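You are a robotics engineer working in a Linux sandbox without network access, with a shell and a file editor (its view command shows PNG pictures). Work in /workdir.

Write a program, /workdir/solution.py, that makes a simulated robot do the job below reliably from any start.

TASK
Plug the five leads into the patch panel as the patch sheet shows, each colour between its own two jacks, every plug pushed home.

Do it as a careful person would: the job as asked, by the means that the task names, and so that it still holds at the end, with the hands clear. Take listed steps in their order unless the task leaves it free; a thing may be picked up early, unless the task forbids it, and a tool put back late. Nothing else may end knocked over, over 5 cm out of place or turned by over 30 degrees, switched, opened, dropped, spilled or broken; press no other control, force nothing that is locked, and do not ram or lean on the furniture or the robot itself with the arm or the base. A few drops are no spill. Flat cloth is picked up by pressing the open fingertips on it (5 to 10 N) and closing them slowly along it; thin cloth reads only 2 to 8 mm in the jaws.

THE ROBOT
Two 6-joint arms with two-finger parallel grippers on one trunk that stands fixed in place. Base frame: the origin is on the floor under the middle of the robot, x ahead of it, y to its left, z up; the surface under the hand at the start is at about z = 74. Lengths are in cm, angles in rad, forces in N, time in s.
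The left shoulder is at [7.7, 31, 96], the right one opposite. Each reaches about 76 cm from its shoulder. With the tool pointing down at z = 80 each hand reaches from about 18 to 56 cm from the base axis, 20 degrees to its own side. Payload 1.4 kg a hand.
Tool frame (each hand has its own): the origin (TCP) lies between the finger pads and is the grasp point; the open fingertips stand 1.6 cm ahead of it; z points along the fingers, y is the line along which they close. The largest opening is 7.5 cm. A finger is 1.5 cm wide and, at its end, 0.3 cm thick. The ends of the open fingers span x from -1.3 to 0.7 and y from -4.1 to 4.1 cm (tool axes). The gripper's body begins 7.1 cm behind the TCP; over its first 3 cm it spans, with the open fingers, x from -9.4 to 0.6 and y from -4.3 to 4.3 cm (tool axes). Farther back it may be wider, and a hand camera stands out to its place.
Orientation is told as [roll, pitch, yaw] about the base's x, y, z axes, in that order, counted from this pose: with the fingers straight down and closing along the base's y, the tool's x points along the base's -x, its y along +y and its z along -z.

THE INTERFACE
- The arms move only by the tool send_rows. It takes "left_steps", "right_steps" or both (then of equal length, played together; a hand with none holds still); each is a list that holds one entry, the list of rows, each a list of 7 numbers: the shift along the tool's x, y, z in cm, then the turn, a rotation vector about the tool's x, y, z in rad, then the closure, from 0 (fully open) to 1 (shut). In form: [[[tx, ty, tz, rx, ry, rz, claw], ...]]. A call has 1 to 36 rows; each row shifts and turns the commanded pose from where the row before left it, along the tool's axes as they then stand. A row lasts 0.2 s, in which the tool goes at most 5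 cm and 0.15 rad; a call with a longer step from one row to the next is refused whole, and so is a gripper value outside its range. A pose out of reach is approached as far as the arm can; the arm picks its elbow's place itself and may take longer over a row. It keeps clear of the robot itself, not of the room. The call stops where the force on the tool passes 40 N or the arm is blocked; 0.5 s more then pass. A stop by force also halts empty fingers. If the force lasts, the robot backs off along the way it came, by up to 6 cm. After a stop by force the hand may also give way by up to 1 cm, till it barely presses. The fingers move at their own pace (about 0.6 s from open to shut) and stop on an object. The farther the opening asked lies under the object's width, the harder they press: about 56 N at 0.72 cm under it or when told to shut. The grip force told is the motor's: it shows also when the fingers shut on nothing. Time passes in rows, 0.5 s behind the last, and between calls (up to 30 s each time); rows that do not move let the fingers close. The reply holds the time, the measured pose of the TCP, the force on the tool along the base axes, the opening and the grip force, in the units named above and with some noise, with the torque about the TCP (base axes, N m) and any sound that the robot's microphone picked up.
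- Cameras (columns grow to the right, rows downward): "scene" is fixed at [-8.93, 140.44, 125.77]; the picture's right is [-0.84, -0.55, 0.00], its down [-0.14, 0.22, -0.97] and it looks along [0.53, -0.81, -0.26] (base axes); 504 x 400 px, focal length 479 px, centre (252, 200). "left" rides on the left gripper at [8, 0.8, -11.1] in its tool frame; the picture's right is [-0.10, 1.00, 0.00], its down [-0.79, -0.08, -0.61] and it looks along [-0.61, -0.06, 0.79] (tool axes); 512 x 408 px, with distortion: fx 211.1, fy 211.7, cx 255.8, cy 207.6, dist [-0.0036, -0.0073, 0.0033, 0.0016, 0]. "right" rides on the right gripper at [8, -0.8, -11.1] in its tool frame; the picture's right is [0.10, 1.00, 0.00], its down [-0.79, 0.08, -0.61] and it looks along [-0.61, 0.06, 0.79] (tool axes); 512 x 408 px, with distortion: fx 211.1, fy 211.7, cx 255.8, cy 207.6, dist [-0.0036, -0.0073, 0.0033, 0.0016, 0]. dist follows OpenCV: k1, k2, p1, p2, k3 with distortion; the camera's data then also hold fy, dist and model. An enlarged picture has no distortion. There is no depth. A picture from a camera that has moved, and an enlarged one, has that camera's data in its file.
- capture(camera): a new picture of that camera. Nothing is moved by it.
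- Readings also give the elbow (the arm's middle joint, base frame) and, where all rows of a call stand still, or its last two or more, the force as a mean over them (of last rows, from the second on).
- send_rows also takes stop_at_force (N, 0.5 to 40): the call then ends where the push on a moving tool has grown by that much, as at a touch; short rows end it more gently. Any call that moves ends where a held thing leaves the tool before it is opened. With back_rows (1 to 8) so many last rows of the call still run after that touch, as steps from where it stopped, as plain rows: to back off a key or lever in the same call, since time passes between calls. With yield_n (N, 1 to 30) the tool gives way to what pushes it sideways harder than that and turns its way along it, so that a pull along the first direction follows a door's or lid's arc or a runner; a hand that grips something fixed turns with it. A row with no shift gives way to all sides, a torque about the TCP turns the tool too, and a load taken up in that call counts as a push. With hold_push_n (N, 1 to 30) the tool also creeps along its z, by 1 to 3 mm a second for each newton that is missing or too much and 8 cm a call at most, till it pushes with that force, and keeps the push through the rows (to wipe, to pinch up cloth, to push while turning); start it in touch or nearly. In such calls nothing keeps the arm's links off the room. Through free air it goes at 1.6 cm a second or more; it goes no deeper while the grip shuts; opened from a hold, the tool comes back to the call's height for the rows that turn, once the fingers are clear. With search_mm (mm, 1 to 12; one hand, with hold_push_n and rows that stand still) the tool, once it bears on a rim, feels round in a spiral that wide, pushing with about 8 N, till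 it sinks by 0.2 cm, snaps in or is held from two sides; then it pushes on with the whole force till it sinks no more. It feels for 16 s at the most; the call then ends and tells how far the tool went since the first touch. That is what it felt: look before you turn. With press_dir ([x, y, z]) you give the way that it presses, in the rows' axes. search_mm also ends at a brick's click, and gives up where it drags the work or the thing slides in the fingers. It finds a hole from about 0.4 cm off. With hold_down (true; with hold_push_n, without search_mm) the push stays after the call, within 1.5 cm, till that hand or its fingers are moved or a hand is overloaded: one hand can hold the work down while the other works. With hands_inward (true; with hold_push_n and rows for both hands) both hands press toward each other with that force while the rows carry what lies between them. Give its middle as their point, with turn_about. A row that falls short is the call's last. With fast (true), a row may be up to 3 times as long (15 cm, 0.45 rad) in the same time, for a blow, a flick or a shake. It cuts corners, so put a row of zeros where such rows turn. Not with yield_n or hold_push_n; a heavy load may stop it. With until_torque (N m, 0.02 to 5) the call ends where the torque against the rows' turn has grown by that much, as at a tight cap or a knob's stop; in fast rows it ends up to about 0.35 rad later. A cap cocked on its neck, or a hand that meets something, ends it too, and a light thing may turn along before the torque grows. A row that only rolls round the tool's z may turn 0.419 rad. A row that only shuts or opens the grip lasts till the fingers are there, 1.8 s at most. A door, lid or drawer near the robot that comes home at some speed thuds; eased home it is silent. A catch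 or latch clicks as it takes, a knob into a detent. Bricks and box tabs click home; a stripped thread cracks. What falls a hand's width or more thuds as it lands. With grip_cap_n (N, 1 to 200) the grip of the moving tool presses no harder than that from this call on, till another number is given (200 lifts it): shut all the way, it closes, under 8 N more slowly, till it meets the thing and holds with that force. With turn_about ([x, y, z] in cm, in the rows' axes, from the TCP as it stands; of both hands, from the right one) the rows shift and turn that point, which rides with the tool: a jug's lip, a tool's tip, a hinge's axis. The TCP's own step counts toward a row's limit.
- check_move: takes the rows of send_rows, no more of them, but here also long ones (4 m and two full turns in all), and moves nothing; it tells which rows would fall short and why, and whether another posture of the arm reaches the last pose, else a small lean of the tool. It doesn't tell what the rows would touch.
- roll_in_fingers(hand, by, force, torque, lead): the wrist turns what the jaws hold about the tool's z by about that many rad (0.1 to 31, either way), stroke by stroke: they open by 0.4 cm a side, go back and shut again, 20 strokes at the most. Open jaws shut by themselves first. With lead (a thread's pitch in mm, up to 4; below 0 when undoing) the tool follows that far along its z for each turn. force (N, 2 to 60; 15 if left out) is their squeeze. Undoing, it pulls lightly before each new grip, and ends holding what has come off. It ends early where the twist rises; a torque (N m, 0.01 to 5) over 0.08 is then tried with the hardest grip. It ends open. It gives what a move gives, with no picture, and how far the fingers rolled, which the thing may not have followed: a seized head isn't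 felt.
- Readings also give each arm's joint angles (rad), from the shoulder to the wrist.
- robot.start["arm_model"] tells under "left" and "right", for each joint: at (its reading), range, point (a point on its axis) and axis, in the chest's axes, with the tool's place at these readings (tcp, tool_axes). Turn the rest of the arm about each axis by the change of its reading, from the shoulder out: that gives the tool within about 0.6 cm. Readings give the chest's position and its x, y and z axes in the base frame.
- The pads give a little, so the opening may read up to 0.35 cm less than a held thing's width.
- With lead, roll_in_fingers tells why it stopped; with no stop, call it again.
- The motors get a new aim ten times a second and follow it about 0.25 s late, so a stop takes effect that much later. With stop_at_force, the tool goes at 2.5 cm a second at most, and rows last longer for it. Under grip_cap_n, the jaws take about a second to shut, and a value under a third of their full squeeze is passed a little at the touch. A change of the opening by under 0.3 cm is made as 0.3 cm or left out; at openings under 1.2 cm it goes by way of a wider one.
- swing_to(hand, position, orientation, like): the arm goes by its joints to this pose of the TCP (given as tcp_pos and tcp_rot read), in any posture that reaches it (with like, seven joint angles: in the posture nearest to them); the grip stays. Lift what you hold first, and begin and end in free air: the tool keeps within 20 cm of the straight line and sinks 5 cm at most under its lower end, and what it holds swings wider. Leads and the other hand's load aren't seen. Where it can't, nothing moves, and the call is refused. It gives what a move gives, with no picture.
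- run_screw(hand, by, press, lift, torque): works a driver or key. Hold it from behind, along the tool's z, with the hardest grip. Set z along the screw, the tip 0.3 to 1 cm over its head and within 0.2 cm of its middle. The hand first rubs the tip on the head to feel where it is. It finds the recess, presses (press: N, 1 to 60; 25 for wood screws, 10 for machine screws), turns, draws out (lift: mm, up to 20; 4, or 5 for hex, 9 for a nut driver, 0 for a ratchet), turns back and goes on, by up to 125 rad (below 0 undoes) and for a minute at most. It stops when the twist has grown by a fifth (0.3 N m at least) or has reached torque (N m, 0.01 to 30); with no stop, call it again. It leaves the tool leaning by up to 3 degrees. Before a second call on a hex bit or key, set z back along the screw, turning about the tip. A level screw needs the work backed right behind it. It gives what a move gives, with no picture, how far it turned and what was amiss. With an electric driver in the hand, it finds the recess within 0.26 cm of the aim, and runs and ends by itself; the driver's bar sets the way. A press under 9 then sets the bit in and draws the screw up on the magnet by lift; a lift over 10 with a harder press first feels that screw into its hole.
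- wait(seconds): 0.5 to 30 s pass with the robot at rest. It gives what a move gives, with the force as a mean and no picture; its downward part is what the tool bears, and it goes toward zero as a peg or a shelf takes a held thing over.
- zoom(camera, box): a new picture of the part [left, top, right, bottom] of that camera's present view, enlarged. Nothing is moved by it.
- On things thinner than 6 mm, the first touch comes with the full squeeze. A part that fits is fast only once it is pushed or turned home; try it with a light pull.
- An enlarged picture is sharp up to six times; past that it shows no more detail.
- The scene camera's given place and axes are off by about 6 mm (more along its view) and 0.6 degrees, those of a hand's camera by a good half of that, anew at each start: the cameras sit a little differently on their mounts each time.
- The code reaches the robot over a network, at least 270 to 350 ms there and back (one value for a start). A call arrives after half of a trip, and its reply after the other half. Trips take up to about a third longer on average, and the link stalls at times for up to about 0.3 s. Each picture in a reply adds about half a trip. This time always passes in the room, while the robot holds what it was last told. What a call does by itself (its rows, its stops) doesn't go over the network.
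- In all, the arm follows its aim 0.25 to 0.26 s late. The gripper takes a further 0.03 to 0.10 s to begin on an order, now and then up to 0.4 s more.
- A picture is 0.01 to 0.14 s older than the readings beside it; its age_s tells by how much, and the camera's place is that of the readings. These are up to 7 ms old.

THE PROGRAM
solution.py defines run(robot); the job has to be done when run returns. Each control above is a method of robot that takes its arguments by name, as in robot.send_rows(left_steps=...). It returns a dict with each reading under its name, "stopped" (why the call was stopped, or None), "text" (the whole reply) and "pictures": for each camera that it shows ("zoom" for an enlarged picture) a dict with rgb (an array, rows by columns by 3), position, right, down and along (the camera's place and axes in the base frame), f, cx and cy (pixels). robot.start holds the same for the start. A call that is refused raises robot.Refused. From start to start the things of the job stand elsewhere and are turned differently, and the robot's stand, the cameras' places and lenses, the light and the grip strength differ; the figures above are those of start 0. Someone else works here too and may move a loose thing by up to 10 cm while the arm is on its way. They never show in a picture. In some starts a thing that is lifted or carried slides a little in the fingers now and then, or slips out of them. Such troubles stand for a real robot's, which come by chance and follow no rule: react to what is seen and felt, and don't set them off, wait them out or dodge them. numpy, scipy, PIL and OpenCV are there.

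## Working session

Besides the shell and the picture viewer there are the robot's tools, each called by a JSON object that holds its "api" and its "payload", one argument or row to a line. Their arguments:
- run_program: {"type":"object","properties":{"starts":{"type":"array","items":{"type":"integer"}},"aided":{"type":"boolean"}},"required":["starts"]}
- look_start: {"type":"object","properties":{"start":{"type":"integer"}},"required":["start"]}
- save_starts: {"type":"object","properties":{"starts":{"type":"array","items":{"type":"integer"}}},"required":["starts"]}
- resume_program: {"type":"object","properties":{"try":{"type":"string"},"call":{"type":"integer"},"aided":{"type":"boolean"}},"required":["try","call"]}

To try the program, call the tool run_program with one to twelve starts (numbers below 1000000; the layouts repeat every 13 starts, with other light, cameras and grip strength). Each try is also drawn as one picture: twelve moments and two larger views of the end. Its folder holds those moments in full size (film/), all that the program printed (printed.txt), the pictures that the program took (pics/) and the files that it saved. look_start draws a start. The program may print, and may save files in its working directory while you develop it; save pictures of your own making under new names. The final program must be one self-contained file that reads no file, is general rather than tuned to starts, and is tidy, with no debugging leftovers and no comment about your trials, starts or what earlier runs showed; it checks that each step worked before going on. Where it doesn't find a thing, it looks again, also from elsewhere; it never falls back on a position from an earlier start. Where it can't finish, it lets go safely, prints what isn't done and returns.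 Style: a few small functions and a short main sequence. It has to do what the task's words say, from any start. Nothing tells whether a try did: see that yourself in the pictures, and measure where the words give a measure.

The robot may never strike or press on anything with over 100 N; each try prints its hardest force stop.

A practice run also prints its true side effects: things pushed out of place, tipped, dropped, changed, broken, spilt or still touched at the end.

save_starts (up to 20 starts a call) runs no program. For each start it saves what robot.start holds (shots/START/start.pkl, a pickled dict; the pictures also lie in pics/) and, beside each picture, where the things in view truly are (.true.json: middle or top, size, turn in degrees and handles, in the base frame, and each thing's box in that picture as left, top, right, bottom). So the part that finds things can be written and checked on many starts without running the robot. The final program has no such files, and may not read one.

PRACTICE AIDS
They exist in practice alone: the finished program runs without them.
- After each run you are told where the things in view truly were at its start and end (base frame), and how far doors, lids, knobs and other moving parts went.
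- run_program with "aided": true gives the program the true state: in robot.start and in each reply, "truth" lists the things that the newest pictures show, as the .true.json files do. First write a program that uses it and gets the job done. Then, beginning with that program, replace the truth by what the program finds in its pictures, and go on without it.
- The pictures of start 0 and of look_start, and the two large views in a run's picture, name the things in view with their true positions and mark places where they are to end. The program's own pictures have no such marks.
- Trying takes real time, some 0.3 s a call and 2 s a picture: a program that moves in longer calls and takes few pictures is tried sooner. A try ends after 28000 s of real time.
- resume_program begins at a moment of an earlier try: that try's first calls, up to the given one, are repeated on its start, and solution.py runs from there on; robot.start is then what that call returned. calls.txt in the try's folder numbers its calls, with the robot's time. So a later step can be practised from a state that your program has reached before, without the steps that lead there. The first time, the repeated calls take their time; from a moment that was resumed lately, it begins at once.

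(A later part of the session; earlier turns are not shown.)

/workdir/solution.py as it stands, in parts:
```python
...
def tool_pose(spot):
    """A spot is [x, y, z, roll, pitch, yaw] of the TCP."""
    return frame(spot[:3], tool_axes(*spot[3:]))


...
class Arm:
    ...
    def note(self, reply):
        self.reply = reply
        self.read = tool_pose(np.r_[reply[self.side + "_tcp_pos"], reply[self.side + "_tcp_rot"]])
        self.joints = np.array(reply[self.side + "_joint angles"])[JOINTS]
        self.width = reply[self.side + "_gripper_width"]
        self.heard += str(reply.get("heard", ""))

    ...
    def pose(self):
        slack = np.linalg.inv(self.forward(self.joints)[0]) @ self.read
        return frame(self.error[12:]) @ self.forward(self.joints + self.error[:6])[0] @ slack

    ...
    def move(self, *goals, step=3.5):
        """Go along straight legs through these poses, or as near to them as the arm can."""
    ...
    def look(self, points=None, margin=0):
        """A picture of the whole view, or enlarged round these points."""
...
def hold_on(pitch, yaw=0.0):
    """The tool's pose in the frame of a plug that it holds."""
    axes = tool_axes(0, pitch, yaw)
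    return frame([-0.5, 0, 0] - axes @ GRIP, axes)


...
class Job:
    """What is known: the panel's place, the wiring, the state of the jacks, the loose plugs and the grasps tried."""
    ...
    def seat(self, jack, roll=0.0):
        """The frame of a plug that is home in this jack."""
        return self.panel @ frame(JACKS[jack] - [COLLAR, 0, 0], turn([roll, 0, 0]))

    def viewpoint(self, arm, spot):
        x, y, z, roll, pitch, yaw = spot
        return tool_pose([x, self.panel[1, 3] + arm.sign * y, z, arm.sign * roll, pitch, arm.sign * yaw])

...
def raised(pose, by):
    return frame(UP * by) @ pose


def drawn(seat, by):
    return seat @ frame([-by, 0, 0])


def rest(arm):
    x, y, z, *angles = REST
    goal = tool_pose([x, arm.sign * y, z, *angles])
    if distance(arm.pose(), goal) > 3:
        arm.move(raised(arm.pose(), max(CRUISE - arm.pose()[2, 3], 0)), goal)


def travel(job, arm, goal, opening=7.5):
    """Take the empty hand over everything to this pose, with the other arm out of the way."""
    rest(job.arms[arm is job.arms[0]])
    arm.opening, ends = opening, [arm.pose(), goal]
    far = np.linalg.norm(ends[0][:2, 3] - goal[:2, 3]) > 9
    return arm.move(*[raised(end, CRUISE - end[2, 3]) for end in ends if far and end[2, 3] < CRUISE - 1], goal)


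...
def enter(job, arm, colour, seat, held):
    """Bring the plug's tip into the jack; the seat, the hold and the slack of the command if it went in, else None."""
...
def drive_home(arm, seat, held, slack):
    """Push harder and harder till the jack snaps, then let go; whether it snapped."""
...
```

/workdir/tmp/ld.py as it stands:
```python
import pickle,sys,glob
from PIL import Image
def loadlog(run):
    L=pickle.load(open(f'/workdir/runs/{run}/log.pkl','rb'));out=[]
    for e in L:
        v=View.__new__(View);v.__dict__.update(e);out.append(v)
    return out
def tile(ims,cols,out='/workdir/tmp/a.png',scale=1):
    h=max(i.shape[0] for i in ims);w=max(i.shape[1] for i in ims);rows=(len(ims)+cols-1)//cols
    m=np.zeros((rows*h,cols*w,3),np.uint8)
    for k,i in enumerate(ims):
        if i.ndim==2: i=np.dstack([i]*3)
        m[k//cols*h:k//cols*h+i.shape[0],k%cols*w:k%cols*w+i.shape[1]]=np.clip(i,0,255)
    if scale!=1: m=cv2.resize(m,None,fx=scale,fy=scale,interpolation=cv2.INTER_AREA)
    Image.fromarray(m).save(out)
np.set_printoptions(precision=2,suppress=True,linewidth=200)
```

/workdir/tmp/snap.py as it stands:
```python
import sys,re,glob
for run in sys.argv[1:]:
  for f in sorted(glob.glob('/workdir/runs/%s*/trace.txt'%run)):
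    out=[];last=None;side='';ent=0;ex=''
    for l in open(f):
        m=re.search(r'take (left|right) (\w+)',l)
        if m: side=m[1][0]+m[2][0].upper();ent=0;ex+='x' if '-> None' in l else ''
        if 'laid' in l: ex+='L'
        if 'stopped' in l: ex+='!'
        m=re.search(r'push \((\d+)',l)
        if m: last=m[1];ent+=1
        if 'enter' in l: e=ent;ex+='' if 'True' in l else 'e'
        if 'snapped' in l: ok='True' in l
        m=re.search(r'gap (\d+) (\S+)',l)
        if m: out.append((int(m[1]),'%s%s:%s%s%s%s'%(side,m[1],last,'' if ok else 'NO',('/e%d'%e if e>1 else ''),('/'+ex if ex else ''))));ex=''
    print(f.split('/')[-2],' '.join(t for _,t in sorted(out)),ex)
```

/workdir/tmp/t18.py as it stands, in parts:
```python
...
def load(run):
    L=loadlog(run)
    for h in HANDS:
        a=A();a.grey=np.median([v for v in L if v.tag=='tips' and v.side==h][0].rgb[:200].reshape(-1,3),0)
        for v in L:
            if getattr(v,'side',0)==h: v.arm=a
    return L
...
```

```bash
cd /workdir; python3 tmp/snap.py 017; grep -n "connect\|take \|laid\|enter\|snapped\|gap \| ! \|plans\|carry\|press_again" runs/017_start9/trace.txt | cut -c1-220
```

```text
017_start10 lY0:14 lR1:18/e2 rW2:14 lG3:21 lB5:14 lG6:14 rY7:14/e2 rR8:14/e2 rW9:18/e2 lB10:14 
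017_start11 lY0:14/e2 lR1:14/e2 lW2:14 lG3:21/e2 lB5:14 lG6:14 rY7:14 rR8:18 rW9:14 lB10:14 
017_start12 lY0:14 lR1:18 rW2:14 lG3:18 lB5:14 lG6:14 rY7:14/e2 rR8:14/e2 rW9:18 lB10:14 
017_start7 lY0:14 lR1:14 rW2:18 lG3:14 lB5:14 lG6:14/e4 rY7:14 rR8:10/e2 lW9:14/e2 lB10:14 
017_start8 rY0:18/e2 lR1:14 rW2:14/x lG3:18/e2 rB5:14/x lG6:14/e4 lY7:14 lR8:14 lW9:14/e2 lB10:14/e4 
017_start9 lY0:10/e7/e lR1:32NO/e2/xx!e!e!e rW2:21 lG3:14 lB5:14 lG6:14/xx rY7:18 rR8:14 lW9:18/eeeL lB10:14 
44:  113 > connect (, white)
52:  122   plans 3 of ways l0.70:9:0.00 l0.70:2:0.00 r0.70:9:0.00 r0.70:2:0.00 l0.55:2:0.00 r0.55:2:0.00 -> ('right', 2, 0.0)
53:  138      fit take white #57 <29.7 24.4 74.8 y105 r1> q0.97 d [ 0.47 -0.81  0.  ] [-0.   -0.01 -0.  ]
54:  141      fit take white #58 <29.7 24.5 74.8 y104 r2> q0.99 d [ 0.16 -0.02 -0.  ] [-0.   -0.02 -0.01]
56:  148    take right white <29.0 23.7 74.8 y105 r0> pitch,yaw [-0.7  0. ] -> [-0.08  0.    0.34] 1.3
57:  154    carry True T[36.8   9.26 82.17  0.   -0.7  -0.  ] 1.3
63:  168    enter True
67:  194    ! right push {'heard': 'snap'} [46.38  8.66 82.29  0.04 -0.66 -0.06]
70:  200    snapped True
72:  201    gap 2 0.07
87:  228   plans 1 of ways l0.70:9:0.00 r0.70:9:0.00 -> ('right', 9, 0.0)
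88:  241      fit take white #75 <25.4 21.2 74.7 y83 r-0> q0.98 d [ 0.3  -0.68  0.  ] [-0.   -0.04 -0.01]
89:  244      fit take white #76 <25.5 21.4 74.7 y83 r2> q0.98 d [ 0.19  0.01 -0.  ] [-0.   -0.04 -0.  ]
91:  251    take right white <24.7 21.0 74.7 y84 r-3> pitch,yaw [-0.7  0. ] -> [ 0.37 -0.    0.37] 1.35
92:  257    carry True T[37.2  -1.24 78.8   0.   -0.7  -0.  ] 1.35
105:  298    enter False
115:  335    enter False
128:  377    enter False
129:  384    carry True T[36.19 -3.98 78.05  0.   -0.7  -0.  ] 1.35
130:  393    laid <36.9 -4.0 74.8 y-0 r0>
133:  396   plans 1 of ways l0.70:9:0.00 r0.70:9:0.00 -> ('left', 9, 0.0)
134:  408      fit take white #84 <37.0 -4.9 74.7 y-59 r-6> q0.77 d [ 0.55 -0.01  0.  ] [-0.    0.06  0.01]
135:  412      fit take white #85 <37.1 -5.2 74.7 y-58 r-2> q0.90 d [ 0.31 -0.11  0.  ] [ 0.   -0.06  0.01]
137:  419    take left white <36.7 -4.4 74.8 y-60 r-3> pitch,yaw [-0.7  0. ] -> [0.3  0.   0.47] 1.32
138:  424    carry True T[37.13 -1.24 78.9   0.   -0.7  -0.  ] 1.32
144:  438    enter True
147:  456    ! left push {'heard': 'snap'} [46.21 -0.99 79.    0.02 -0.78 -0.  ]
150:  463    snapped True
152:  464    gap 9 0.02
153:  464 < connect (<36.7 -4.4 74.8 y-60 r-3>)
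154:  464 > connect (, blue)
158:  469   plans 6 of ways l0.70:5:0.00 l0.70:10:0.00 r0.70:5:0.00 r0.70:10:0.00 l0.55:5:-0.15 r0.55:5:0.00 -> ('left', 10, 0.0)
159:  475      fit take blue #91 <40.7 29.7 74.7 y-8 r-3> q0.99 d [ 0.09 -0.12 -0.  ] [-0.   -0.01 -0.  ]
160:  478      fit take blue #92 <40.6 29.8 74.7 y-8 r-2> q0.96 d [-0.07  0.11 -0.  ] [ 0.   -0.02  0.  ]
162:  486    take left blue <40.6 29.9 74.7 y-8 r-4> pitch,yaw [-0.7  0. ] -> [0.11 0.   0.1 ] 1.3
163:  492    carry True T[36.91 -8.24 78.53  0.   -0.7  -0.  ] 1.3
169:  506    enter True
171:  518    ! left push {'heard': 'snap'} [45.53 -8.02 78.8   0.03 -0.75 -0.01]
174:  524    snapped True
176:  526    gap 10 -0.04
179:  530   plans 4 of ways l0.70:5:0.00 r0.70:5:0.00 l0.55:5:-0.15 r0.55:5:0.00 -> ('left', 5, 0.0)
180:  537      fit take blue #97 <35.7 17.8 74.7 y57 r-3> q0.99 d [ 0.01  0.11 -0.  ] [ 0.    0.06 -0.01]
181:  540      fit take blue #98 <35.7 17.8 74.7 y57 r-2> q0.95 d [-0.04 -0.01 -0.01] [-0.   -0.01 -0.  ]
183:  548    take left blue <35.8 17.7 74.7 y58 r0> pitch,yaw [-0.7  0. ] -> [ 0.06 -0.    0.1 ] 1.3
184:  553    carry True T[ 36.84 -11.74  81.93   0.    -0.7   -0.  ] 1.3
190:  567    enter True
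192:  579    ! left push {'heard': 'snap'} [ 45.4  -11.48  82.19   0.02  -0.76  -0.01]
195:  585    snapped True
197:  586    gap 5 -0.09
198:  586 < connect (<35.8 17.7 74.7 y58 r0>)
199:  586 > connect (, red)
203:  595   plans 3 of ways l0.70:1:0.00 l0.70:8:0.00 r0.70:1:0.15 r0.70:8:0.00 l0.55:1:0.00 r0.55:1:0.30 -> ('right', 8, 0.0)
204:  601      fit take red #104 <54.3 -29.6 74.7 y-21 r-4> q0.99 d [-0.09  0.01 -0.  ] [ 0.    0.02 -0.02]
205:  605      fit take red #105 <54.2 -29.6 74.7 y-21 r-4> q0.92 d [-0.13 -0.03 -0.01] [ 0. -0.  0.]
207:  613    take right red <54.4 -29.6 74.7 y-20 r-3> pitch,yaw [-0.7  0. ] -> [-0.02 -0.   -0.04] 1.3
208:  620    carry True T[36.84  5.76 78.39  0.   -0.7  -0.  ] 1.3
214:  634    enter True
216:  647    ! right push {'heard': 'snap'} [45.03  5.29 78.98  0.03 -0.75 -0.04]
219:  652    snapped True
221:  654    gap 8 -0.08
226:  662   plans 4 of ways l0.70:1:0.00 r0.70:1:0.15 l0.55:1:0.00 r0.55:1:0.30 -> ('left', 1, 0.0)
227:  673      fit take red #112 <38.4 -9.9 74.7 y-44 r-1> q0.89 d [ 0.58  0.04 -0.  ] [-0.   -0.02 -0.01]
228:  676      fit take red #113 <38.5 -9.8 74.7 y-44 r-0> q0.89 d [ 0.08  0.11 -0.  ] [ 0.   -0.01  0.  ]
230:  693    take left red <37.9 -9.5 74.8 y-43 r-2> pitch,yaw [-0.7  0. ] -> None 2.33
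233:  702   plans 2 of ways l0.70:1:0.00 r0.70:1:0.15 l0.55:1:0.00 r0.55:1:0.30 -> ('right', 1, 0.15)
234:  711      fit take red #116 <24.1 7.8 74.8 y153 r4> q0.41 d [0.39 0.65 0.  ] [ 0.   -0.03  0.2 ]
236:  711    take right red <24.8 8.0 74.7 y141 r3> pitch,yaw [-0.7  0. ] -> None 4.5
239:  722   plans 4 of ways l0.70:1:0.00 r0.70:1:0.15 l0.55:1:0.00 r0.55:1:0.30 -> ('left', 1, 0.0)
240:  730      fit take red #119 <37.5 -11.7 74.7 y-57 r1> q0.89 d [ 0.49  0.43 -0.  ] [ 0.   -0.03  0.  ]
241:  734      fit take red #120 <37.7 -11.7 74.7 y-57 r2> q0.79 d [ 0.1   0.12 -0.  ] [ 0.   -0.02  0.  ]
243:  741    take left red <36.9 -11.5 74.7 y-57 r-1> pitch,yaw [-0.7  0. ] -> [0.18 0.   0.38] 1.32
244:  746    carry True T[37.09 16.26 82.21  0.   -0.7  -0.  ] 1.32
245:  749    ! left enter {'stopped': 'stopped in row 2 (left hand): the force on the tool passed its limit at 44 N (the readings are from after the stop); the commanded pose is now the measured one'} [38.25  6.   86.87 
249:  753    ! left enter {'stopped': 'stopped in row 4 (left hand): the force on the tool passed its limit at 40 N (the readings are from after the stop); the commanded pose is now the measured one'} [39.7   7.01 86.05 
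250:  757    ! left enter {'stopped': 'stopped in row 4 (left hand): the arm was blocked; the commanded pose is now the measured one'} [40.9   7.29 85.67 -0.46 -0.76  0.09]
254:  770    enter True
263:  819    snapped False
266:  821    gap 1 inf
281:  844   plans 4 of ways l0.70:1:0.00 r0.70:1:0.15 l0.55:1:0.00 r0.55:1:0.30 -> ('left', 1, 0.0)
282:  857      fit take red #137 <39.3 4.8 74.7 y-4 r-1> q0.51 d [-0.89 -1.16  0.  ] [ 0.    0.02 -0.16]
284:  857    take left red <40.1 6.1 74.7 y5 r-0> pitch,yaw [-0.7  0. ] -> None 4.53
294:  876   plans 0 of ways l0.70:1:0.00 r0.70:1:0.15 l0.55:1:0.00 r0.55:1:0.30 -> None
295:  886      fit take red #147 <41.0 6.0 74.8 y-174 r-1> q0.10 d [-0.    0.17  0.  ] [ 0.    0.   -0.05]
297:  886    take right red <41.0 6.1 74.8 y-171 r-0> pitch,yaw [-0.7   3.14] -> None 4.5
353: 1018   plans 0 of ways l0.70:1:0.00 r0.70:1:0.15 l0.55:1:0.00 r0.55:1:0.30 -> None
354: 1018 < connect None
355: 1018 > connect (, green)
359: 1024   plans 6 of ways l0.70:3:0.00 l0.70:6:0.00 r0.70:3:0.00 r0.70:6:0.30 l0.55:3:0.00 r0.55:3:0.00 -> ('left', 6, 0.0)
360: 1030      fit take green #206 <41.5 41.7 74.7 y-11 r-4> q0.97 d [ 0.04  0.18 -0.  ] [-0.   -0.07 -0.02]
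361: 1033      fit take green #207 <41.5 41.6 74.6 y-11 r-2> q0.92 d [ 0.04 -0.12 -0.01] [-0.   -0.02 -0.01]
363: 1041    take left green <41.4 41.6 74.7 y-9 r-7> pitch,yaw [-0.7  0. ] -> [0.02 0.   0.17] 1.3
364: 1046    carry True T[36.94 19.76 78.6   0.   -0.7  -0.  ] 1.3
370: 1059    enter True
372: 1072    ! left push {'heard': 'snap'} [45.26 19.91 78.82  0.02 -0.74 -0.02]
375: 1077    snapped True
377: 1079    gap 6 -0.06
380: 1082   plans 2 of ways l0.70:3:0.00 r0.70:3:0.00 l0.55:3:0.00 r0.55:3:0.00 -> ('left', 3, 0.0)
381: 1088      fit take green #212 <41.7 44.8 74.7 y43 r-4> q0.97 d [-0.04 -0.14 -0.01] [ 0.   -0.04  0.  ]
382: 1091      fit take green #213 <41.7 44.7 74.7 y43 r-3> q0.93 d [-0.06 -0.03 -0.01] [ 0.   -0.03  0.  ]
384: 1098    take left green <41.6 44.9 74.7 y43 r-7> pitch,yaw [-0.7  0. ] -> [-0.01  0.    0.09] 1.3
385: 1105    carry True T[36.83  2.26 81.92  0.   -0.7  -0.  ] 1.3
391: 1119    enter True
393: 1131    ! left push {'heard': 'snap'} [45.14  2.44 82.18  0.02 -0.77 -0.  ]
396: 1137    snapped True
398: 1138    gap 3 -0.11
399: 1138 < connect (<41.6 44.9 74.7 y43 r-7>)
400: 1138 > connect (, yellow)
404: 1146   plans 4 of ways l0.70:0:0.00 l0.70:7:0.00 r0.70:0:0.45 r0.70:7:0.00 l0.55:0:0.00 -> ('right', 7, 0.0)
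405: 1153      fit take yellow #219 <42.6 -37.3 74.7 y-14 r-3> q0.99 d [-0.1  -0.27 -0.  ] [ 0.   -0.01  0.01]
406: 1157      fit take yellow #220 <42.5 -37.2 74.7 y-13 r-3> q0.92 d [-0.09  0.02 -0.  ] [-0.  0.  0.]
408: 1164    take right yellow <42.8 -37.0 74.7 y-14 r-3> pitch,yaw [-0.7  0. ] -> [0.33 0.   0.27] 1.3
409: 1172    carry True T[37.22 12.76 78.7   0.   -0.7  -0.  ] 1.3
415: 1186    enter True
418: 1205    ! right push {'heard': 'snap'} [45.88 12.11 79.24  0.05 -0.75 -0.06]
421: 1210    snapped True
423: 1212    gap 7 -0.11
426: 1217   plans 2 of ways l0.70:0:0.00 r0.70:0:0.45 l0.55:0:0.00 -> ('left', 0, 0.0)
427: 1228      fit take yellow #225 <32.5 -16.7 74.7 y-74 r1> q0.98 d [0.67 0.17 0.  ] [-0.   -0.09 -0.01]
428: 1231      fit take yellow #226 <32.6 -16.8 74.7 y-74 r3> q0.99 d [0.07 0.06 0.  ] [ 0.   -0.03  0.01]
430: 1238    take left yellow <32.2 -16.1 74.8 y-74 r-4> pitch,yaw [-0.7  0. ] -> [0.15 0.   0.39] 1.32
431: 1244    carry True T[37.09 23.26 82.22  0.   -0.7  -0.  ] 1.32
441: 1280    enter False
448: 1301    enter True
449: 1307    ! left push {'heard': 'snap'} [45.64 23.41 82.15  0.02 -0.69 -0.02]
452: 1313    snapped True
454: 1314    gap 0 -0.08
455: 1314 < connect (<32.2 -16.1 74.8 y-74 r-4>)
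474: 1346 > connect (, white)
475: 1346 < connect None
476: 1346 > connect (, blue)
477: 1346 < connect None
478: 1346 > connect (, red)
534: 1474   plans 0 of ways l0.70:1:0.00 r0.70:1:0.15 l0.55:1:0.00 r0.55:1:0.30 -> None
535: 1474 < connect None
536: 1474 > connect (, green)
537: 1474 < connect None
538: 1474 > connect (, yellow)
539: 1474 < connect None
558: 1502 > connect (, white)
559: 1502 < connect None
560: 1502 > connect (, blue)
561: 1502 < connect None
562: 1502 > connect (, red)
616: 1628   plans 0 of ways l0.70:1:0.00 r0.70:1:0.15 l0.55:1:0.00 r0.55:1:0.30 -> None
617: 1628 < connect None
618: 1628 > connect (, green)
619: 1628 < connect None
620: 1628 > connect (, yellow)
621: 1628 < connect None
```

View /workdir/runs/017_start9/film.png

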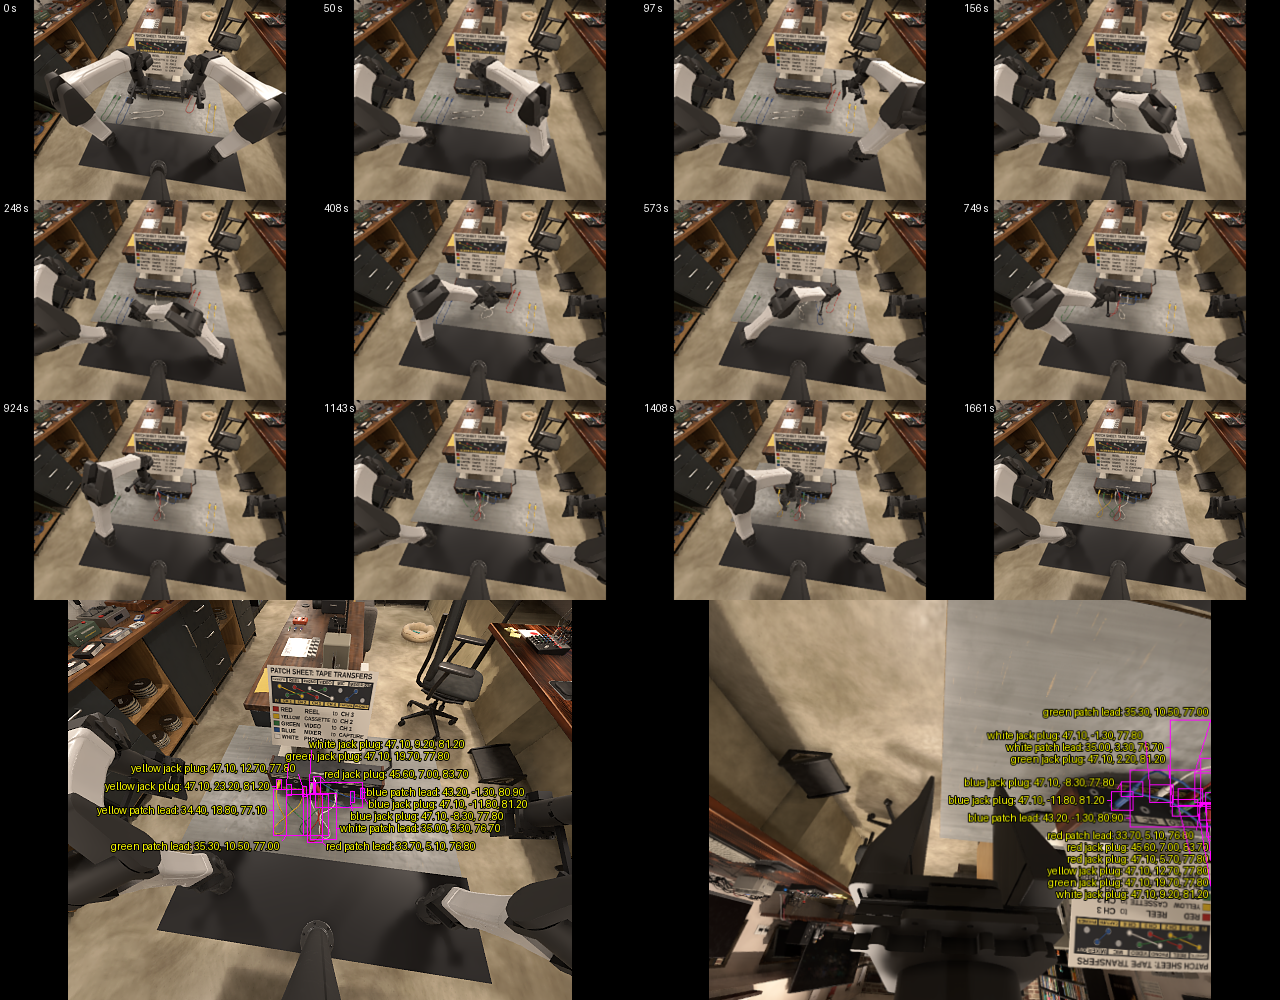

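```bash
cd /workdir && sed -n 222,268p runs/017_start9/trace.txt | cut -c1-400; python3 tmp/show.py -c3 -s0.9 017_start9 110 112 113 117 119 120 121 122 123
```

```text
  658     wide #108 right red 4 [ 46.15 -33.99  92.94]
  658      verify red #109 <38.2 -10.4 74.7 y-113 r18> q0.66
  662     wide #110 right red 4 [ 38.2  -27.92  94.36]
  662      verify red #111 <37.9 -9.5 74.8 y-43 r-2> q0.82
  662   plans 4 of ways l0.70:1:0.00 r0.70:1:0.15 l0.55:1:0.00 r0.55:1:0.30 -> ('left', 1, 0.0)
  673      fit take red #112 <38.4 -9.9 74.7 y-44 r-1> q0.89 d [ 0.58  0.04 -0.  ] [-0.   -0.02 -0.01]
  676      fit take red #113 <38.5 -9.8 74.7 y-44 r-0> q0.89 d [ 0.08  0.11 -0.  ] [ 0.   -0.01  0.  ]
  693      steps 0.03,-0.02,-0.00 | -0.06,0.20,0.11 | -0.01,0.03,0.06 | 0.00,-0.03,0.11 | 0.21,-0.29,0.63 | 0.69,-0.51,0.98
  693    take left red <37.9 -9.5 74.8 y-43 r-2> pitch,yaw [-0.7  0. ] -> None 2.33
  702     wide #114 right red 8 [40.34 -9.79 91.36]
  702      verify red #115 <24.8 8.0 74.7 y141 r3> q0.86
  702   plans 2 of ways l0.70:1:0.00 r0.70:1:0.15 l0.55:1:0.00 r0.55:1:0.30 -> ('right', 1, 0.15)
  711      fit take red #116 <24.1 7.8 74.8 y153 r4> q0.41 d [0.39 0.65 0.  ] [ 0.   -0.03  0.2 ]
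  711      steps 
  711    take right red <24.8 8.0 74.7 y141 r3> pitch,yaw [-0.7  0. ] -> None 4.5
  722     wide #117 left red 8 [29.52  9.83 90.96]
  722      verify red #118 <36.9 -11.5 74.7 y-57 r-1> q0.76
  722   plans 4 of ways l0.70:1:0.00 r0.70:1:0.15 l0.55:1:0.00 r0.55:1:0.30 -> ('left', 1, 0.0)
  730      fit take red #119 <37.5 -11.7 74.7 y-57 r1> q0.89 d [ 0.49  0.43 -0.  ] [ 0.   -0.03  0.  ]
  734      fit take red #120 <37.7 -11.7 74.7 y-57 r2> q0.79 d [ 0.1   0.12 -0.  ] [ 0.   -0.02  0.  ]
  741      steps -0.45,0.10,-0.16 | 0.03,0.31,-0.15 | 0.04,0.03,0.17 | 0.16,-0.26,0.44 | -0.08,0.03,-0.15 | 0.21,-0.03,0.27
  741    take left red <36.9 -11.5 74.7 y-57 r-1> pitch,yaw [-0.7  0. ] -> [0.18 0.   0.38] 1.32
  746    carry True T[37.09 16.26 82.21  0.   -0.7  -0.  ] 1.32
  749    ! left enter {'stopped': 'stopped in row 2 (left hand): the force on the tool passed its limit at 44 N (the readings are from after the stop); the commanded pose is now the measured one'} [38.25  6.   86.87 -0.56 -0.75  0.16]
  751      ring #121 [0. 0. 0.] q0.00
  751      fit aim red #121 <40.0 7.6 84.0 y-10 r4> q0.62 d [-0.04 -0.05  0.16] [-0.    0.02  0.  ]
  751      fit aim red #121 <40.1 7.6 83.9 y-10 r2> q0.44 d [ 0.08 -0.04  0.05] [-0.    0.04  0.  ]
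  753    ! left enter {'stopped': 'stopped in row 4 (left hand): the force on the tool passed its limit at 40 N (the readings are from after the stop); the commanded pose is now the measured one'} [39.7   7.01 86.05 -0.49 -0.75  0.11]
  757    ! left enter {'stopped': 'stopped in row 4 (left hand): the arm was blocked; the commanded pose is now the measured one'} [40.9   7.29 85.67 -0.46 -0.76  0.09]
  764      push (4, 0, 0) True [-2.49 -9.52  3.14] [-17.8  -2.4  -9.6] [-1.8, -3.4, -2.2] 1.32 dev 16.7
  770      push (6, 0.1, 0) True [ -0.86 -10.27   5.36] [-19.6  -6.7  -8.4] [-0.3, -5.7, -1.2] 1.32 dev 17.4
  770      steps 0.16,-10.26,4.66 | 0.04,-8.18,2.75 | -0.21,-9.29,4.01 | -0.19,-7.63,2.62 | -0.30,-9.00,3.63 | -0.35,-7.65,2.41 | -0.32,-6.72,2.49 | -0.51,-7.84,1.97
  770    enter True
  776      push (10,) True [  1.45 -11.31   6.76] [-22.4  -8.1  -7.4] [-1.8, -6.6, -2.4] 1.32 dev 18.2
  782      push (14,) True [  2.49 -11.92   7.59] [-25.4  -8.8  -5.6] [-2.4, -7.8, -4.1] 1.32 dev 18.7
  788      push (18,) True [  2.96 -12.41   8.3 ] [-27.8  -9.5  -4.2] [-4.5, -8.9, -5.3] 1.32 dev 19.3
  795      push (21,) True [  3.31 -12.72   8.81] [-29.6  -9.8  -3.4] [-3.2, -11.0, -6.0] 1.32 dev 19.9
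  801      push (24,) True [  3.6  -13.05   9.27] [-31.2 -10.1  -2.2] [-5.5, -10.7, -8.2] 1.32 dev 20.6
  807      push (28,) True [  3.78 -13.16   9.61] [-33.2  -9.6  -0.5] [-6.3, -13.3, -8.2] 1.32 dev 21.6
  813      push (32,) True [  4.63 -13.18  10.5 ] [-35.3 -10.9   2. ] [-6.8, -13.7, -10.9] 1.32 dev 22.4
  816      push (-1,) True [-0.63 -9.24  3.95] [-14.8  -2.7 -10.9] [-1.6, -0.1, 2.2] 1.32 dev 17.5
  819    snapped False
  821      ring #122 [0.  0.2 0. ] q0.98
  821      seen #122 red inf
  821    gap 1 inf
  829     wide #123 right red 6 [39.44 -9.79 90.09]
  829      verify red #124 <36.1 6.7 74.7 y4 r-1> q0.50
```

View /workdir/tmp/a.png

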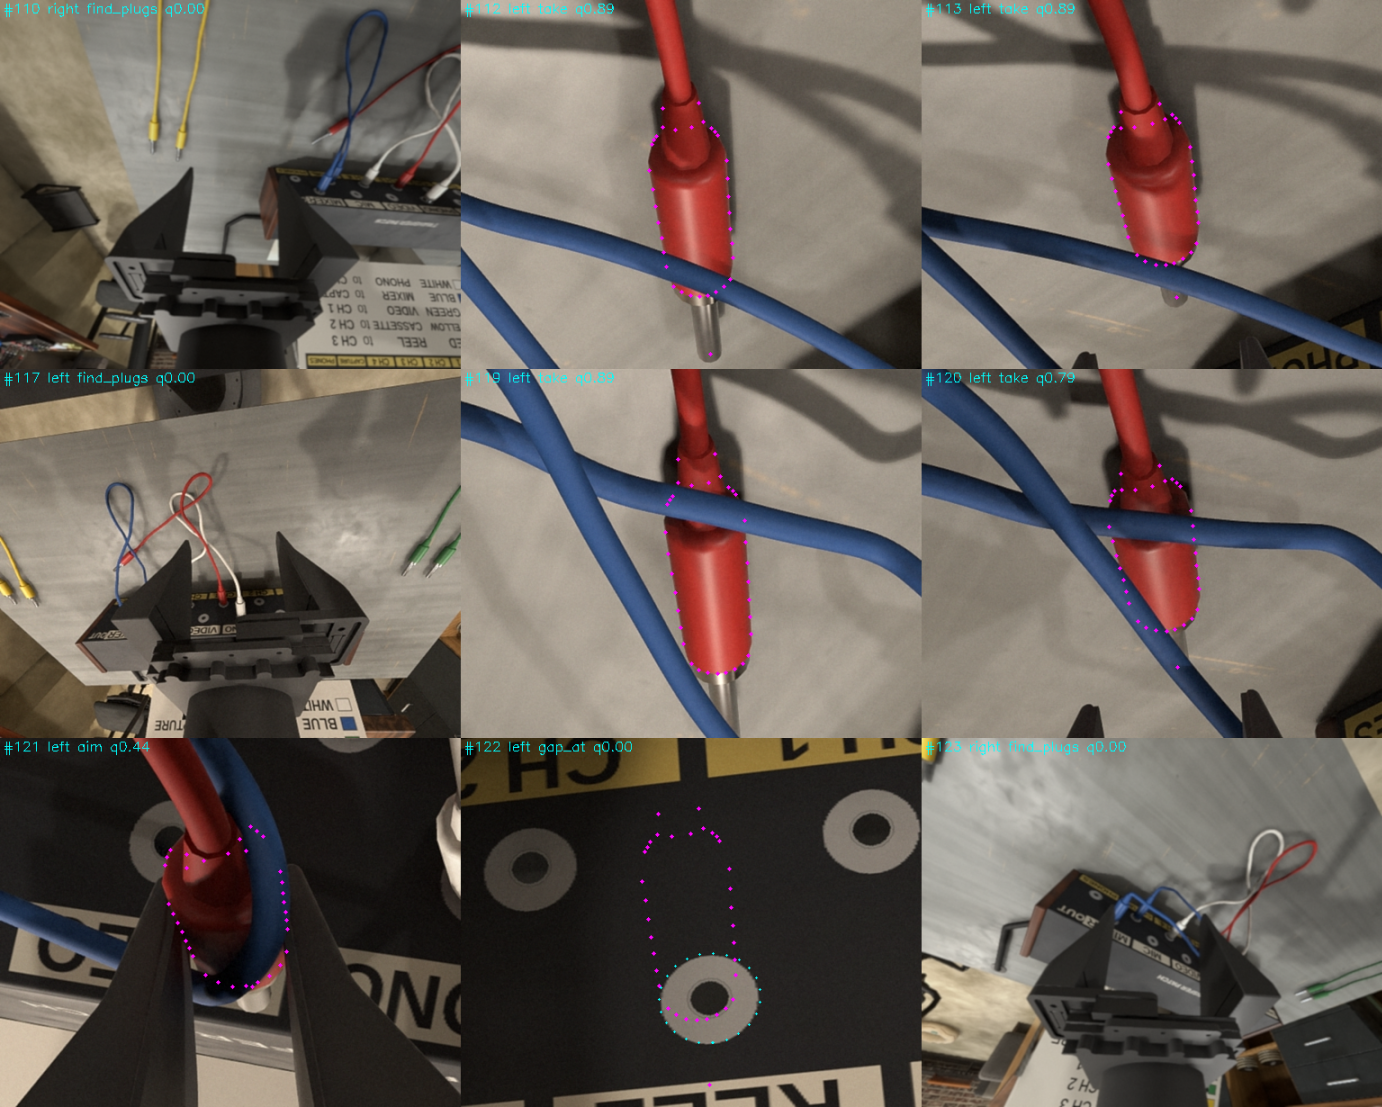

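```bash
cd /workdir; cat tmp/show.py; cat dev/base.py | head -60; sed -n 1,30p dev/e8.py | cut -c1-200; for r in runs/016_* runs/017_*; do echo $r $(grep "   take " $r/trace.txt | awk '{print substr($3,1,1) substr($4,1,1) $5","$6}' | tr -d '<' | tr '\n' ' '); done
```

```text
"""usage: show.py run n n n ...   draws logged views with fits -> tmp/a.png"""
import sys,pickle
sys.path.insert(0,'/workdir')
exec(open('/workdir/dev/core.py').read()+open('/workdir/dev/see.py').read())
exec(open('/workdir/tmp/ld.py').read())
def views(run):
    L=loadlog(run)
    class A: pass
    for v in L:
        v.rgb=cv2.imdecode(v.jpg,1);v.arm=A();v.arm.grey=v.grey;v.arm.side=v.side
    return L
def draw(v,im,plug,col):
    eye=apply(np.linalg.inv(plug),v.pose[:3,3])
    p=outline(np.zeros((1,5)),eye,0,True)[0]
    for u in v.project(apply(plug,np.r_[p[0],[[5,0,0]]])): cv2.circle(im,(int(round(u[0])),int(round(u[1]))),2,col,-1)
if __name__=='__main__':
    a=sys.argv[1:];sc=1;cols=3
    while a[0][0]=='-':
        if a[0][1]=='s': sc=float(a[0][2:])
        if a[0][1]=='c': cols=int(a[0][2:])
        a=a[1:]
    cache={};ims=[]
    for t in a:
        if not t.isdigit(): run=t;L=cache.setdefault(run,views(run));continue
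        v=L[int(t)];im=v.rgb.copy()
        if hasattr(v,'fit'): draw(v,im,v.fit,(255,0,255))
        if hasattr(v,'jack'):
            an=np.linspace(0,6.28,24)
            for u in v.project(apply(v.jack,v.shift+np.c_[0*an,np.sin(an),np.cos(an)])): cv2.circle(im,(int(round(u[0])),int(round(u[1]))),1,(0,255,255),-1)
        cv2.putText(im,'#%s %s %s q%.2f'%(t,v.side,v.tag,getattr(v,'q',0)),(3,14),0,.5,(0,255,255),1);ims.append(im)
    tile(ims,min(cols,len(ims)),scale=sc)
import numpy as np, time, pickle, cv2
from scipy.spatial.transform import Rotation as Rot
from PIL import Image
R0=np.diag([-1.,1,-1])
def rot(rpy): return Rot.from_euler('xyz',rpy).as_matrix()@R0
def mk(p,R):
    T=np.eye(4);T[:3,:3]=R;T[:3,3]=p;return T
def pose(r,h): return mk(r[h+'_tcp_pos'],rot(r[h+'_tcp_rot']))
def rows(T0,T1,claw,step=4.,turn=.14):
    rv=Rot.from_matrix(T0[:3,:3].T@T1[:3,:3]).as_rotvec();d=T1[:3,3]-T0[:3,3]
    n=int(max(1,np.ceil(np.linalg.norm(d)/step),np.ceil(np.linalg.norm(rv)/turn)))
    out=[];R=T0[:3,:3]
    for i in range(n):
        out.append([*map(float,R.T@d/n),*map(float,rv/n),float(claw)]);R=R@Rot.from_rotvec(rv/n).as_matrix()
    return out
J=[0,1,3,4,5,6]
class Kin:
    def __init__(s,start,h):
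        m=start['arm_model'][h];o=np.array(start['chest position'])
        s.at=np.array(m['at'])[J];s.rng=np.array(m['range'])[J];s.pt=np.array(m['point'])[J]+o;s.ax=np.array(m['axis'])[J]
        s.ax/=np.linalg.norm(s.ax,axis=1)[:,None]
        s.T=mk(np.array(m['tcp'])+o,Rot.from_matrix(np.array(m['tool_axes']).T).as_matrix())
    def fk(s,q):
        T=np.eye(4);A=[];P=[]
        for i in range(6):
            A.append(T[:3,:3]@s.ax[i]);P.append(T[:3,:3]@s.pt[i]+T[:3,3])
            R=cv2.Rodrigues(s.ax[i]*(q[i]-s.at[i]))[0];T=T@mk(s.pt[i]-R@s.pt[i],R)
        return T@s.T,np.array(A),np.array(P)
    def ik(s,T,q=None):
        q=s.at.copy() if q is None else q.copy()
        for it in range(60):
            F,A,P=s.fk(q)
            e=np.r_[T[:3,3]-F[:3,3],20*cv2.Rodrigues(T[:3,:3]@F[:3,:3].T)[0].ravel()]
            if np.linalg.norm(e)<.02: return q
            Jm=np.vstack([np.cross(A,F[:3,3]-P).T,20*A.T])
            d=np.linalg.solve(Jm.T@Jm+np.eye(6)*1.,Jm.T@e);q=np.clip(q+d/max(1,np.abs(d).max()/.4),s.rng[:,0],s.rng[:,1])
        return None
class Dev:
    def __init__(s,robot):
        s.robot=robot;s.r=robot.start;s.cmd={h:pose(s.r,h) for h in('left','right')};s.log=[];s.kin={h:Kin(s.r,h) for h in s.cmd};s.claw={h:0. for h in s.cmd}
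    def go(s,h,p,rpy,claw=None,**k):
        return s.goT(h,mk(p,rot(rpy)),claw,**k)
    def goT(s,h,T,claw=None,step=4.,**k):
        if claw is not None: s.claw[h]=claw
        rw=rows(s.cmd[h],T,s.claw[h],step)
        s.r=s.robot.send_rows(**{h+'_steps':[rw]},**k);s.cmd[h]=T
        if s.r['stopped']:
            print('STOP',s.r['stopped']);s.cmd[h]=pose(s.r,h)
        return s.r
    def snap(s,c,box=None,tag=''):
        r=s.robot.capture(camera=c) if box is None else s.robot.zoom(camera=c,box=[float(b) for b in box])
        p=r['pictures'][c if box is None else 'zoom']
        s.log.append(dict(cam=c,pic=p,r={k:v for k,v in s.r.items() if k not in('pictures',)},truth=r.get('truth'),tag=tag,cmd=dict(s.cmd)))
        if tag: Image.fromarray(p['rgb']).save(tag+'.png')
        return p
    def save(s): pickle.dump(dict(log=s.log,start=s.robot.start),open('log.pkl','wb'))
GRIP=np.array([.1,0,1.0])
def hold(pitch,back=.55):
    axes=tool_axes(0,pitch,0)
    return frame([-back,0,0]-axes@GRIP,axes)   # tool in plug frame
def tp(robot,col,cam='scene'):
    return [(t['centre'],t['yaw']+90) for t in robot.capture(camera=cam).get('truth',[]) if t['name']==col+' jack plug']
def find(a,col,panel,spot):
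    print('survey',a.move(spot));v=a.look();keep(v,'survey',panel=panel);out=[]
    for p,q in spot_plugs(v,col,panel):
        z=a.look(p[:3],30);keep(z,'verify',panel=panel)
        p2,q2=max((fit_plug([z],col,p+[0,0,0,f,0],[.4,.3,.05,.15,.03]) for f in(0,np.pi)),key=lambda f:f[1]);print(p,round(q,2),p2,round(q2,2))
        if q2>.8: out.append(p2)
    return out
def pick(a,col,p,pitch,panel):
    a.opening=4.5;views=[]
    for h in (8,3):
        T=frame(UP*h)@plug_pose(p*[1,1,1,1,0])@hold(pitch);print('hover',a.move(spot_of(T)),a.settle(T,.1,3))
        views.append(a.look(p[:3],45));keep(views[-1],'hover',panel=panel)
        p,q=fit_plug(views,col,p,[.6,.6,.05 if h==8 else .3,.1,.03]);print(p,q);a.opening=2.6
    G=plug_pose(p*[1,1,1,1,0])@hold(pitch)
    T=frame(UP*2)@G;a.settle(T,.06,4)
    C=a.command
    a.send([frame(-UP*i*.5)@C for i in range(1,5)]);print('down',(np.linalg.inv(plug_pose(p))@a.pose()@np.r_[GRIP,1]),a.force)
    keep(a.look(p[:3],45),'down')
    a.grip(0);print('shut',a.width,a.reply[a.side+'_finger_force'],a.force,(np.linalg.inv(plug_pose(p))@a.pose()@np.r_[GRIP,1]))
    v=a.look(p[:3],45);keep(v,'shut');p2,q=fit_plug([v],col,p,[.3,.3,.2,.1,.05]);print('shutfit',p2,q)
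    held=np.linalg.inv(plug_pose(p))@a.pose();held[1,3]=0
    a.move(a.spot()+[0,0,7,0,0,0]);print('lift',a.width)
    return held
STIFF=np.array([80,80,80,10,10,10.])
runs/016_start2 rw26.2,9.5 rw30.5,13.1 lb39.1,35.7 lb34.2,23.9 rr41.1,-21.2 lr35.8,-16.6 lg57.1,40.6 lg48.0,44.1 ry54.1,-32.8 ly38.0,-19.0 ly33.9,-13.1
runs/016_start3 rw39.7,6.3 lw39.5,16.5 lb42.5,29.4 lb34.9,20.2 rr57.1,-31.3 lr39.3,-21.6 lg48.1,45.2 lg42.1,44.8 ry48.2,-42.1 ly34.3,-13.4
runs/016_start5 rw28.3,10.9 rw38.4,17.6 rr52.2,-29.2 lr38.8,-20.5 lb52.9,37.4 lb35.2,24.2 ry40.4,-32.7 ly34.9,-14.9 lg45.7,48.1 lg40.6,41.9
runs/016_start6 rw24.3,6.3 lw31.8,14.5 lb39.3,31.1 lb37.5,24.9 rr39.8,-14.2 lr41.5,-15.2 ry39.6,-32.7 ly37.3,-18.6 ly31.0,-12.3 lg50.4,53.4 lg41.7,51.8
runs/017_start10 rw27.9,3.6 rw37.0,6.4 lb38.4,30.8 lb32.9,21.0 rr56.5,-29.7 lr40.2,-20.9 lg55.8,45.0 lg44.7,43.2 ry46.9,-36.9 ly35.1,-15.0
runs/017_start11 lw31.7,21.1 rw27.0,23.0 lb39.2,33.2 lb33.7,20.9 rr54.4,-26.0 lr38.0,-21.0 lg45.1,47.9 lg40.9,45.4 ry52.8,-41.4 ly33.8,-16.6
runs/017_start12 rw33.4,21.6 rw37.0,19.3 rr36.4,-15.4 lr39.4,-18.6 ry55.6,-29.3 ly36.3,-15.5 lb56.4,38.4 lb32.3,22.1 lg44.9,41.7 lg42.1,44.5
runs/017_start7 rw37.9,20.6 lw40.3,17.1 lb37.1,31.3 lb34.3,19.8 rr52.6,-30.4 lr41.0,-22.5 lg52.7,41.6 lg46.2,41.2 ry52.7,-41.6 ly35.0,-14.3
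runs/017_start8 lw53.2,34.4 rw36.7,11.7 lw39.0,12.9 lr39.3,-15.4 lr34.8,-17.8 lb51.3,35.0 lb38.3,19.3 rb38.2,19.3 lg59.7,47.0 lg42.9,41.8 ry56.2,-40.3 ly31.6,-7.2
runs/017_start9 rw29.0,23.7 rw24.7,21.0 lw36.7,-4.4 lb40.6,29.9 lb35.8,17.7 rr54.4,-29.6 lr37.9,-9.5 rr24.8,8.0 lr36.9,-11.5 lr40.1,6.1 rr41.0,6.1 lg41.4,41.6 lg41.6,44.9 ry42.8,-37.0 ly32.2,-16.1
```

```bash
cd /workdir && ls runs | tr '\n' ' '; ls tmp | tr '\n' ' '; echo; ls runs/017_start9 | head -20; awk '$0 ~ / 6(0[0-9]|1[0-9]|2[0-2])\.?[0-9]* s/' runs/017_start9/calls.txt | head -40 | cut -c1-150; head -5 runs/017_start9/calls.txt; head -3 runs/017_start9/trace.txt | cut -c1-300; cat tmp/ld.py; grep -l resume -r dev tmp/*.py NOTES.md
```

```text
002_start1 003_start2 004_start0 004_start2 004_start7 005_start2 006_start2 007_start10 007_start2 007_start6 007_start8 008_start0 009_start0 010_start0 011_start0 012_start1 012_start2 012_start3 012_start4 013_start2 014_start1 014_start2 015_start1 015_start2 016_start2 016_start3 016_start5 016_start6 017_start10 017_start11 017_start12 017_start7 017_start8 017_start9 W.pkl a.png ld.py m.png m_a.png m_b.png m_c.png show.py snap.py t1.py t10.py t11.py t12.py t13.py t14.py t15.py t16.py t17.py t18.py t19.py t2.py t20.py t3.py t30.py t31.py t32.py t33.py t4.py t5.py t6.py t7.py t8.py t9.py 
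calls.txt
film
film.png
log.pkl
pics
printed.txt
solution.py
trace.txt
311 601.4 s send_rows
312 601.8 s zoom
313 603.5 s send_rows
314 604.7 s send_rows
315 605.2 s zoom
316 606.8 s send_rows
317 608.1 s send_rows
318 609.5 s send_rows
319 610.8 s send_rows
320 612.8 s send_rows
321 619.9 s send_rows
322 621.3 s send_rows
323 622.6 s send_rows
1 3.4 s send_rows
2 5.7 s send_rows
3 6.1 s zoom
4 8.2 s send_rows
5 8.5 s zoom
   62 cal [-0.56  0.68  0.69 -2.42 -2.1   0.48] [ 0.06  0.5  -0.25] [ 0.62 -0.03  0.11] [-0.46  0.31  0.74] [47.92  3.96] [135. 127. 115.]
   62 cal [-1.08  0.67  0.67  0.27 -1.31 -0.26] [-0.5   0.03 -0.42] [ 0.14  0.04 -0.07] [0.33 0.47 0.45] [47.92  3.96] [119. 118. 111.]
   68 wiring {'red': [1, 8], 'yellow': [0, 7], 'green': [3, 6], 'blue': [5, 10], 'white': [9, 2]}
import pickle,sys,glob
from PIL import Image
def loadlog(run):
    L=pickle.load(open(f'/workdir/runs/{run}/log.pkl','rb'));out=[]
    for e in L:
        v=View.__new__(View);v.__dict__.update(e);out.append(v)
    return out
def tile(ims,cols,out='/workdir/tmp/a.png',scale=1):
    h=max(i.shape[0] for i in ims);w=max(i.shape[1] for i in ims);rows=(len(ims)+cols-1)//cols
    m=np.zeros((rows*h,cols*w,3),np.uint8)
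    for k,i in enumerate(ims):
        if i.ndim==2: i=np.dstack([i]*3)
        m[k//cols*h:k//cols*h+i.shape[0],k%cols*w:k%cols*w+i.shape[1]]=np.clip(i,0,255)
    if scale!=1: m=cv2.resize(m,None,fx=scale,fy=scale,interpolation=cv2.INTER_AREA)
    Image.fromarray(m).save(out)
np.set_printoptions(precision=2,suppress=True,linewidth=200)
```

```bash
cd /workdir && ls shots | tr '\n' ' '; cat > tmp/mkresume.py <<'EOF'
"""usage: mkresume.py RUN experiment.py  -> solution.py that rebuilds the Job of that run (for resume_program)"""
import sys,pickle,re,base64,zlib,os,numpy as np
run,exp=sys.argv[1:3]
d=f'/workdir/runs/{run}/'
if os.path.exists(d+'state.pkl'): S=pickle.load(open(d+'state.pkl','rb'))
else:
    st=pickle.load(open('/workdir/shots/%s/start.pkl'%run.split('start')[1],'rb'))
    for p in st['pictures'].values(): p['rgb']=np.zeros(p['rgb'].shape,np.uint8)
    S=dict(start=st,err=[],grey=[])
    L=open(d+'trace.txt').read().split('\n')
    for l in L[:2]:
        v=[np.array(x.split(),float) for x in re.findall(r'\[([^\]]*)\]',l)]
        S['err'].append(np.r_[np.radians(v[0]),v[1],np.radians(v[2]),v[3]]);S['grey'].append(v[5])
    S['panel']=pickle.load(open(d+'log.pkl','rb'))[-1]['panel'];S['wiring']=eval(L[2].split('wiring')[1])
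src=''.join(open('/workdir/dev/%s.py'%n).read() for n in('core','see','act','dbg'))
src+='\nimport base64,zlib\nS=pickle.loads(zlib.decompress(base64.b64decode(%r)))\n'%base64.b64encode(zlib.compress(pickle.dumps(S)))
src+='''
def rebuild(robot,filled={},holding=None):
    class Fake: start=S['start']
    job=Job(Fake);job.panel=S['panel'];job.wiring=S['wiring'];job.filled=dict(filled);job.home=set(filled)
    for a,e,g in zip(job.arms,S['err'],S['grey']):
        a.robot=robot;a.error=e;a.grey=g;a.note(robot.start);a.command=a.read;a.heard=''
        a.opening=0 if a.side==holding else a.width
    return job
def scene(robot,tag,box=(120,170,420,400)):
    r=robot.zoom(camera='scene',box=list(box));cv2.imwrite(tag+'.jpg',r['pictures']['zoom']['rgb'][...,::-1])
'''+open(exp).read()
open('/workdir/solution.py','w').write(src)
EOF
cat > dev/r1.py <<'EOF'
def _run(robot):
    job=rebuild(robot,{2:'white',9:'white',5:'blue',10:'blue'},'right');arm=job.arms[1];L=job.arms[0]
    held=hold_on(-0.7);goal=drawn(job.seat(8),8)@held
    L.move(tool_pose([22,22,92,0,-.7,-1.0]))
    def shot(): L.look()
    shot();H=104
    top=raised(arm.pose(),H-arm.pose()[2,3]);top[:2,3]=42,-28
    arm.move(raised(arm.pose(),7),top,step=2.5);shot()
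    for y in(-16,-4):
        top[:2,3]=36,y;arm.move(top,step=2.5);shot()
    L.move(tool_pose([22,36,92,0,-.7,-1.0]))
    arm.move(raised(goal,H-goal[2,3]),step=2.5);shot()
    arm.move(raised(goal,12),step=2.5);shot()
    arm.move(goal,step=2.5);shot()
    rest(L);line=enter(job,arm,'red',job.seat(8),held);drive_home(arm,*line)
    travel(job,arm,job.viewpoint(arm,(33,10,94,0,0,0)));arm.look()
EOF
python3 tmp/mkresume.py 017_start9 dev/r1.py
```

```text
0 1 10 11 12 2 3 4 5 6 7 8 9 
```

{"api": "resume_program", "payload": {
  "try": "017_start9",
  "call": 320
}}

```text
start 9: the program ran to its end; ended at 677 s after 34 calls; force stops 0; side effects: none; picture: runs/018_start9/film.png
truly, at the start (base frame, cm): red patch lead middle [43.9, -22.7, 74.3]; red jack plug middle [56.2, -30.2, 74.7], turned -112.0 degrees; yellow patch lead middle [30.3, -36.7, 74.3]; yellow jack plug middle [44.6, -37.7, 74.7], turned -103.0 degrees; yellow jack plug middle [43.5, -42.3, 74.7], turned -103.0 degrees; green patch lead middle [29.1, 46.5, 74.3]; green jack plug middle [43.5, 46.2, 74.7], turned -100.0 degrees; green jack plug middle [42.7, 41.5, 74.7], turned -100.0 degrees; blue patch lead middle [28.1, 33.9, 74.3]; blue jack plug middle [42.5, 34.5, 74.7], turned -98.0 degrees; blue jack plug middle [41.9, 29.7, 74.7], turned -98.0 degrees; white patch lead middle [30.4, 10.4, 74.3]; white jack plug middle [24.5, 23.5, 74.7], turned 15.0 degrees; white jack plug middle [29.1, 24.8, 74.7], turned 15.0 degrees
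truly, at the end (base frame, cm): red patch lead middle [32.8, -3.7, 77.0]; red jack plug middle [43.0, -17.1, 74.7], turned 54.0 degrees; red jack plug middle [47.1, 5.7, 77.8], turned -90.0 degrees; yellow patch lead middle [30.3, -36.7, 74.3]; yellow jack plug middle [44.6, -37.7, 74.7], turned -103.0 degrees; yellow jack plug middle [43.5, -42.3, 74.7], turned -103.0 degrees; green patch lead middle [29.1, 46.5, 74.3]; green jack plug middle [43.5, 46.2, 74.7], turned -100.0 degrees; green jack plug middle [42.7, 41.5, 74.7], turned -100.0 degrees; blue patch lead middle [33.8, -9.4, 76.5]; blue jack plug middle [47.1, -11.8, 81.2], turned -90.0 degrees; blue jack plug middle [47.1, -8.3, 77.8], turned -90.0 degrees; white patch lead middle [35.3, 3.2, 76.6]; white jack plug middle [47.1, -1.3, 77.8], turned -90.0 degrees; white jack plug middle [47.1, 9.2, 81.2], turned -90.0 degrees; patch sheet middle [74.5, 9.1, 92.3], turned -90.0 degrees
home 4
```

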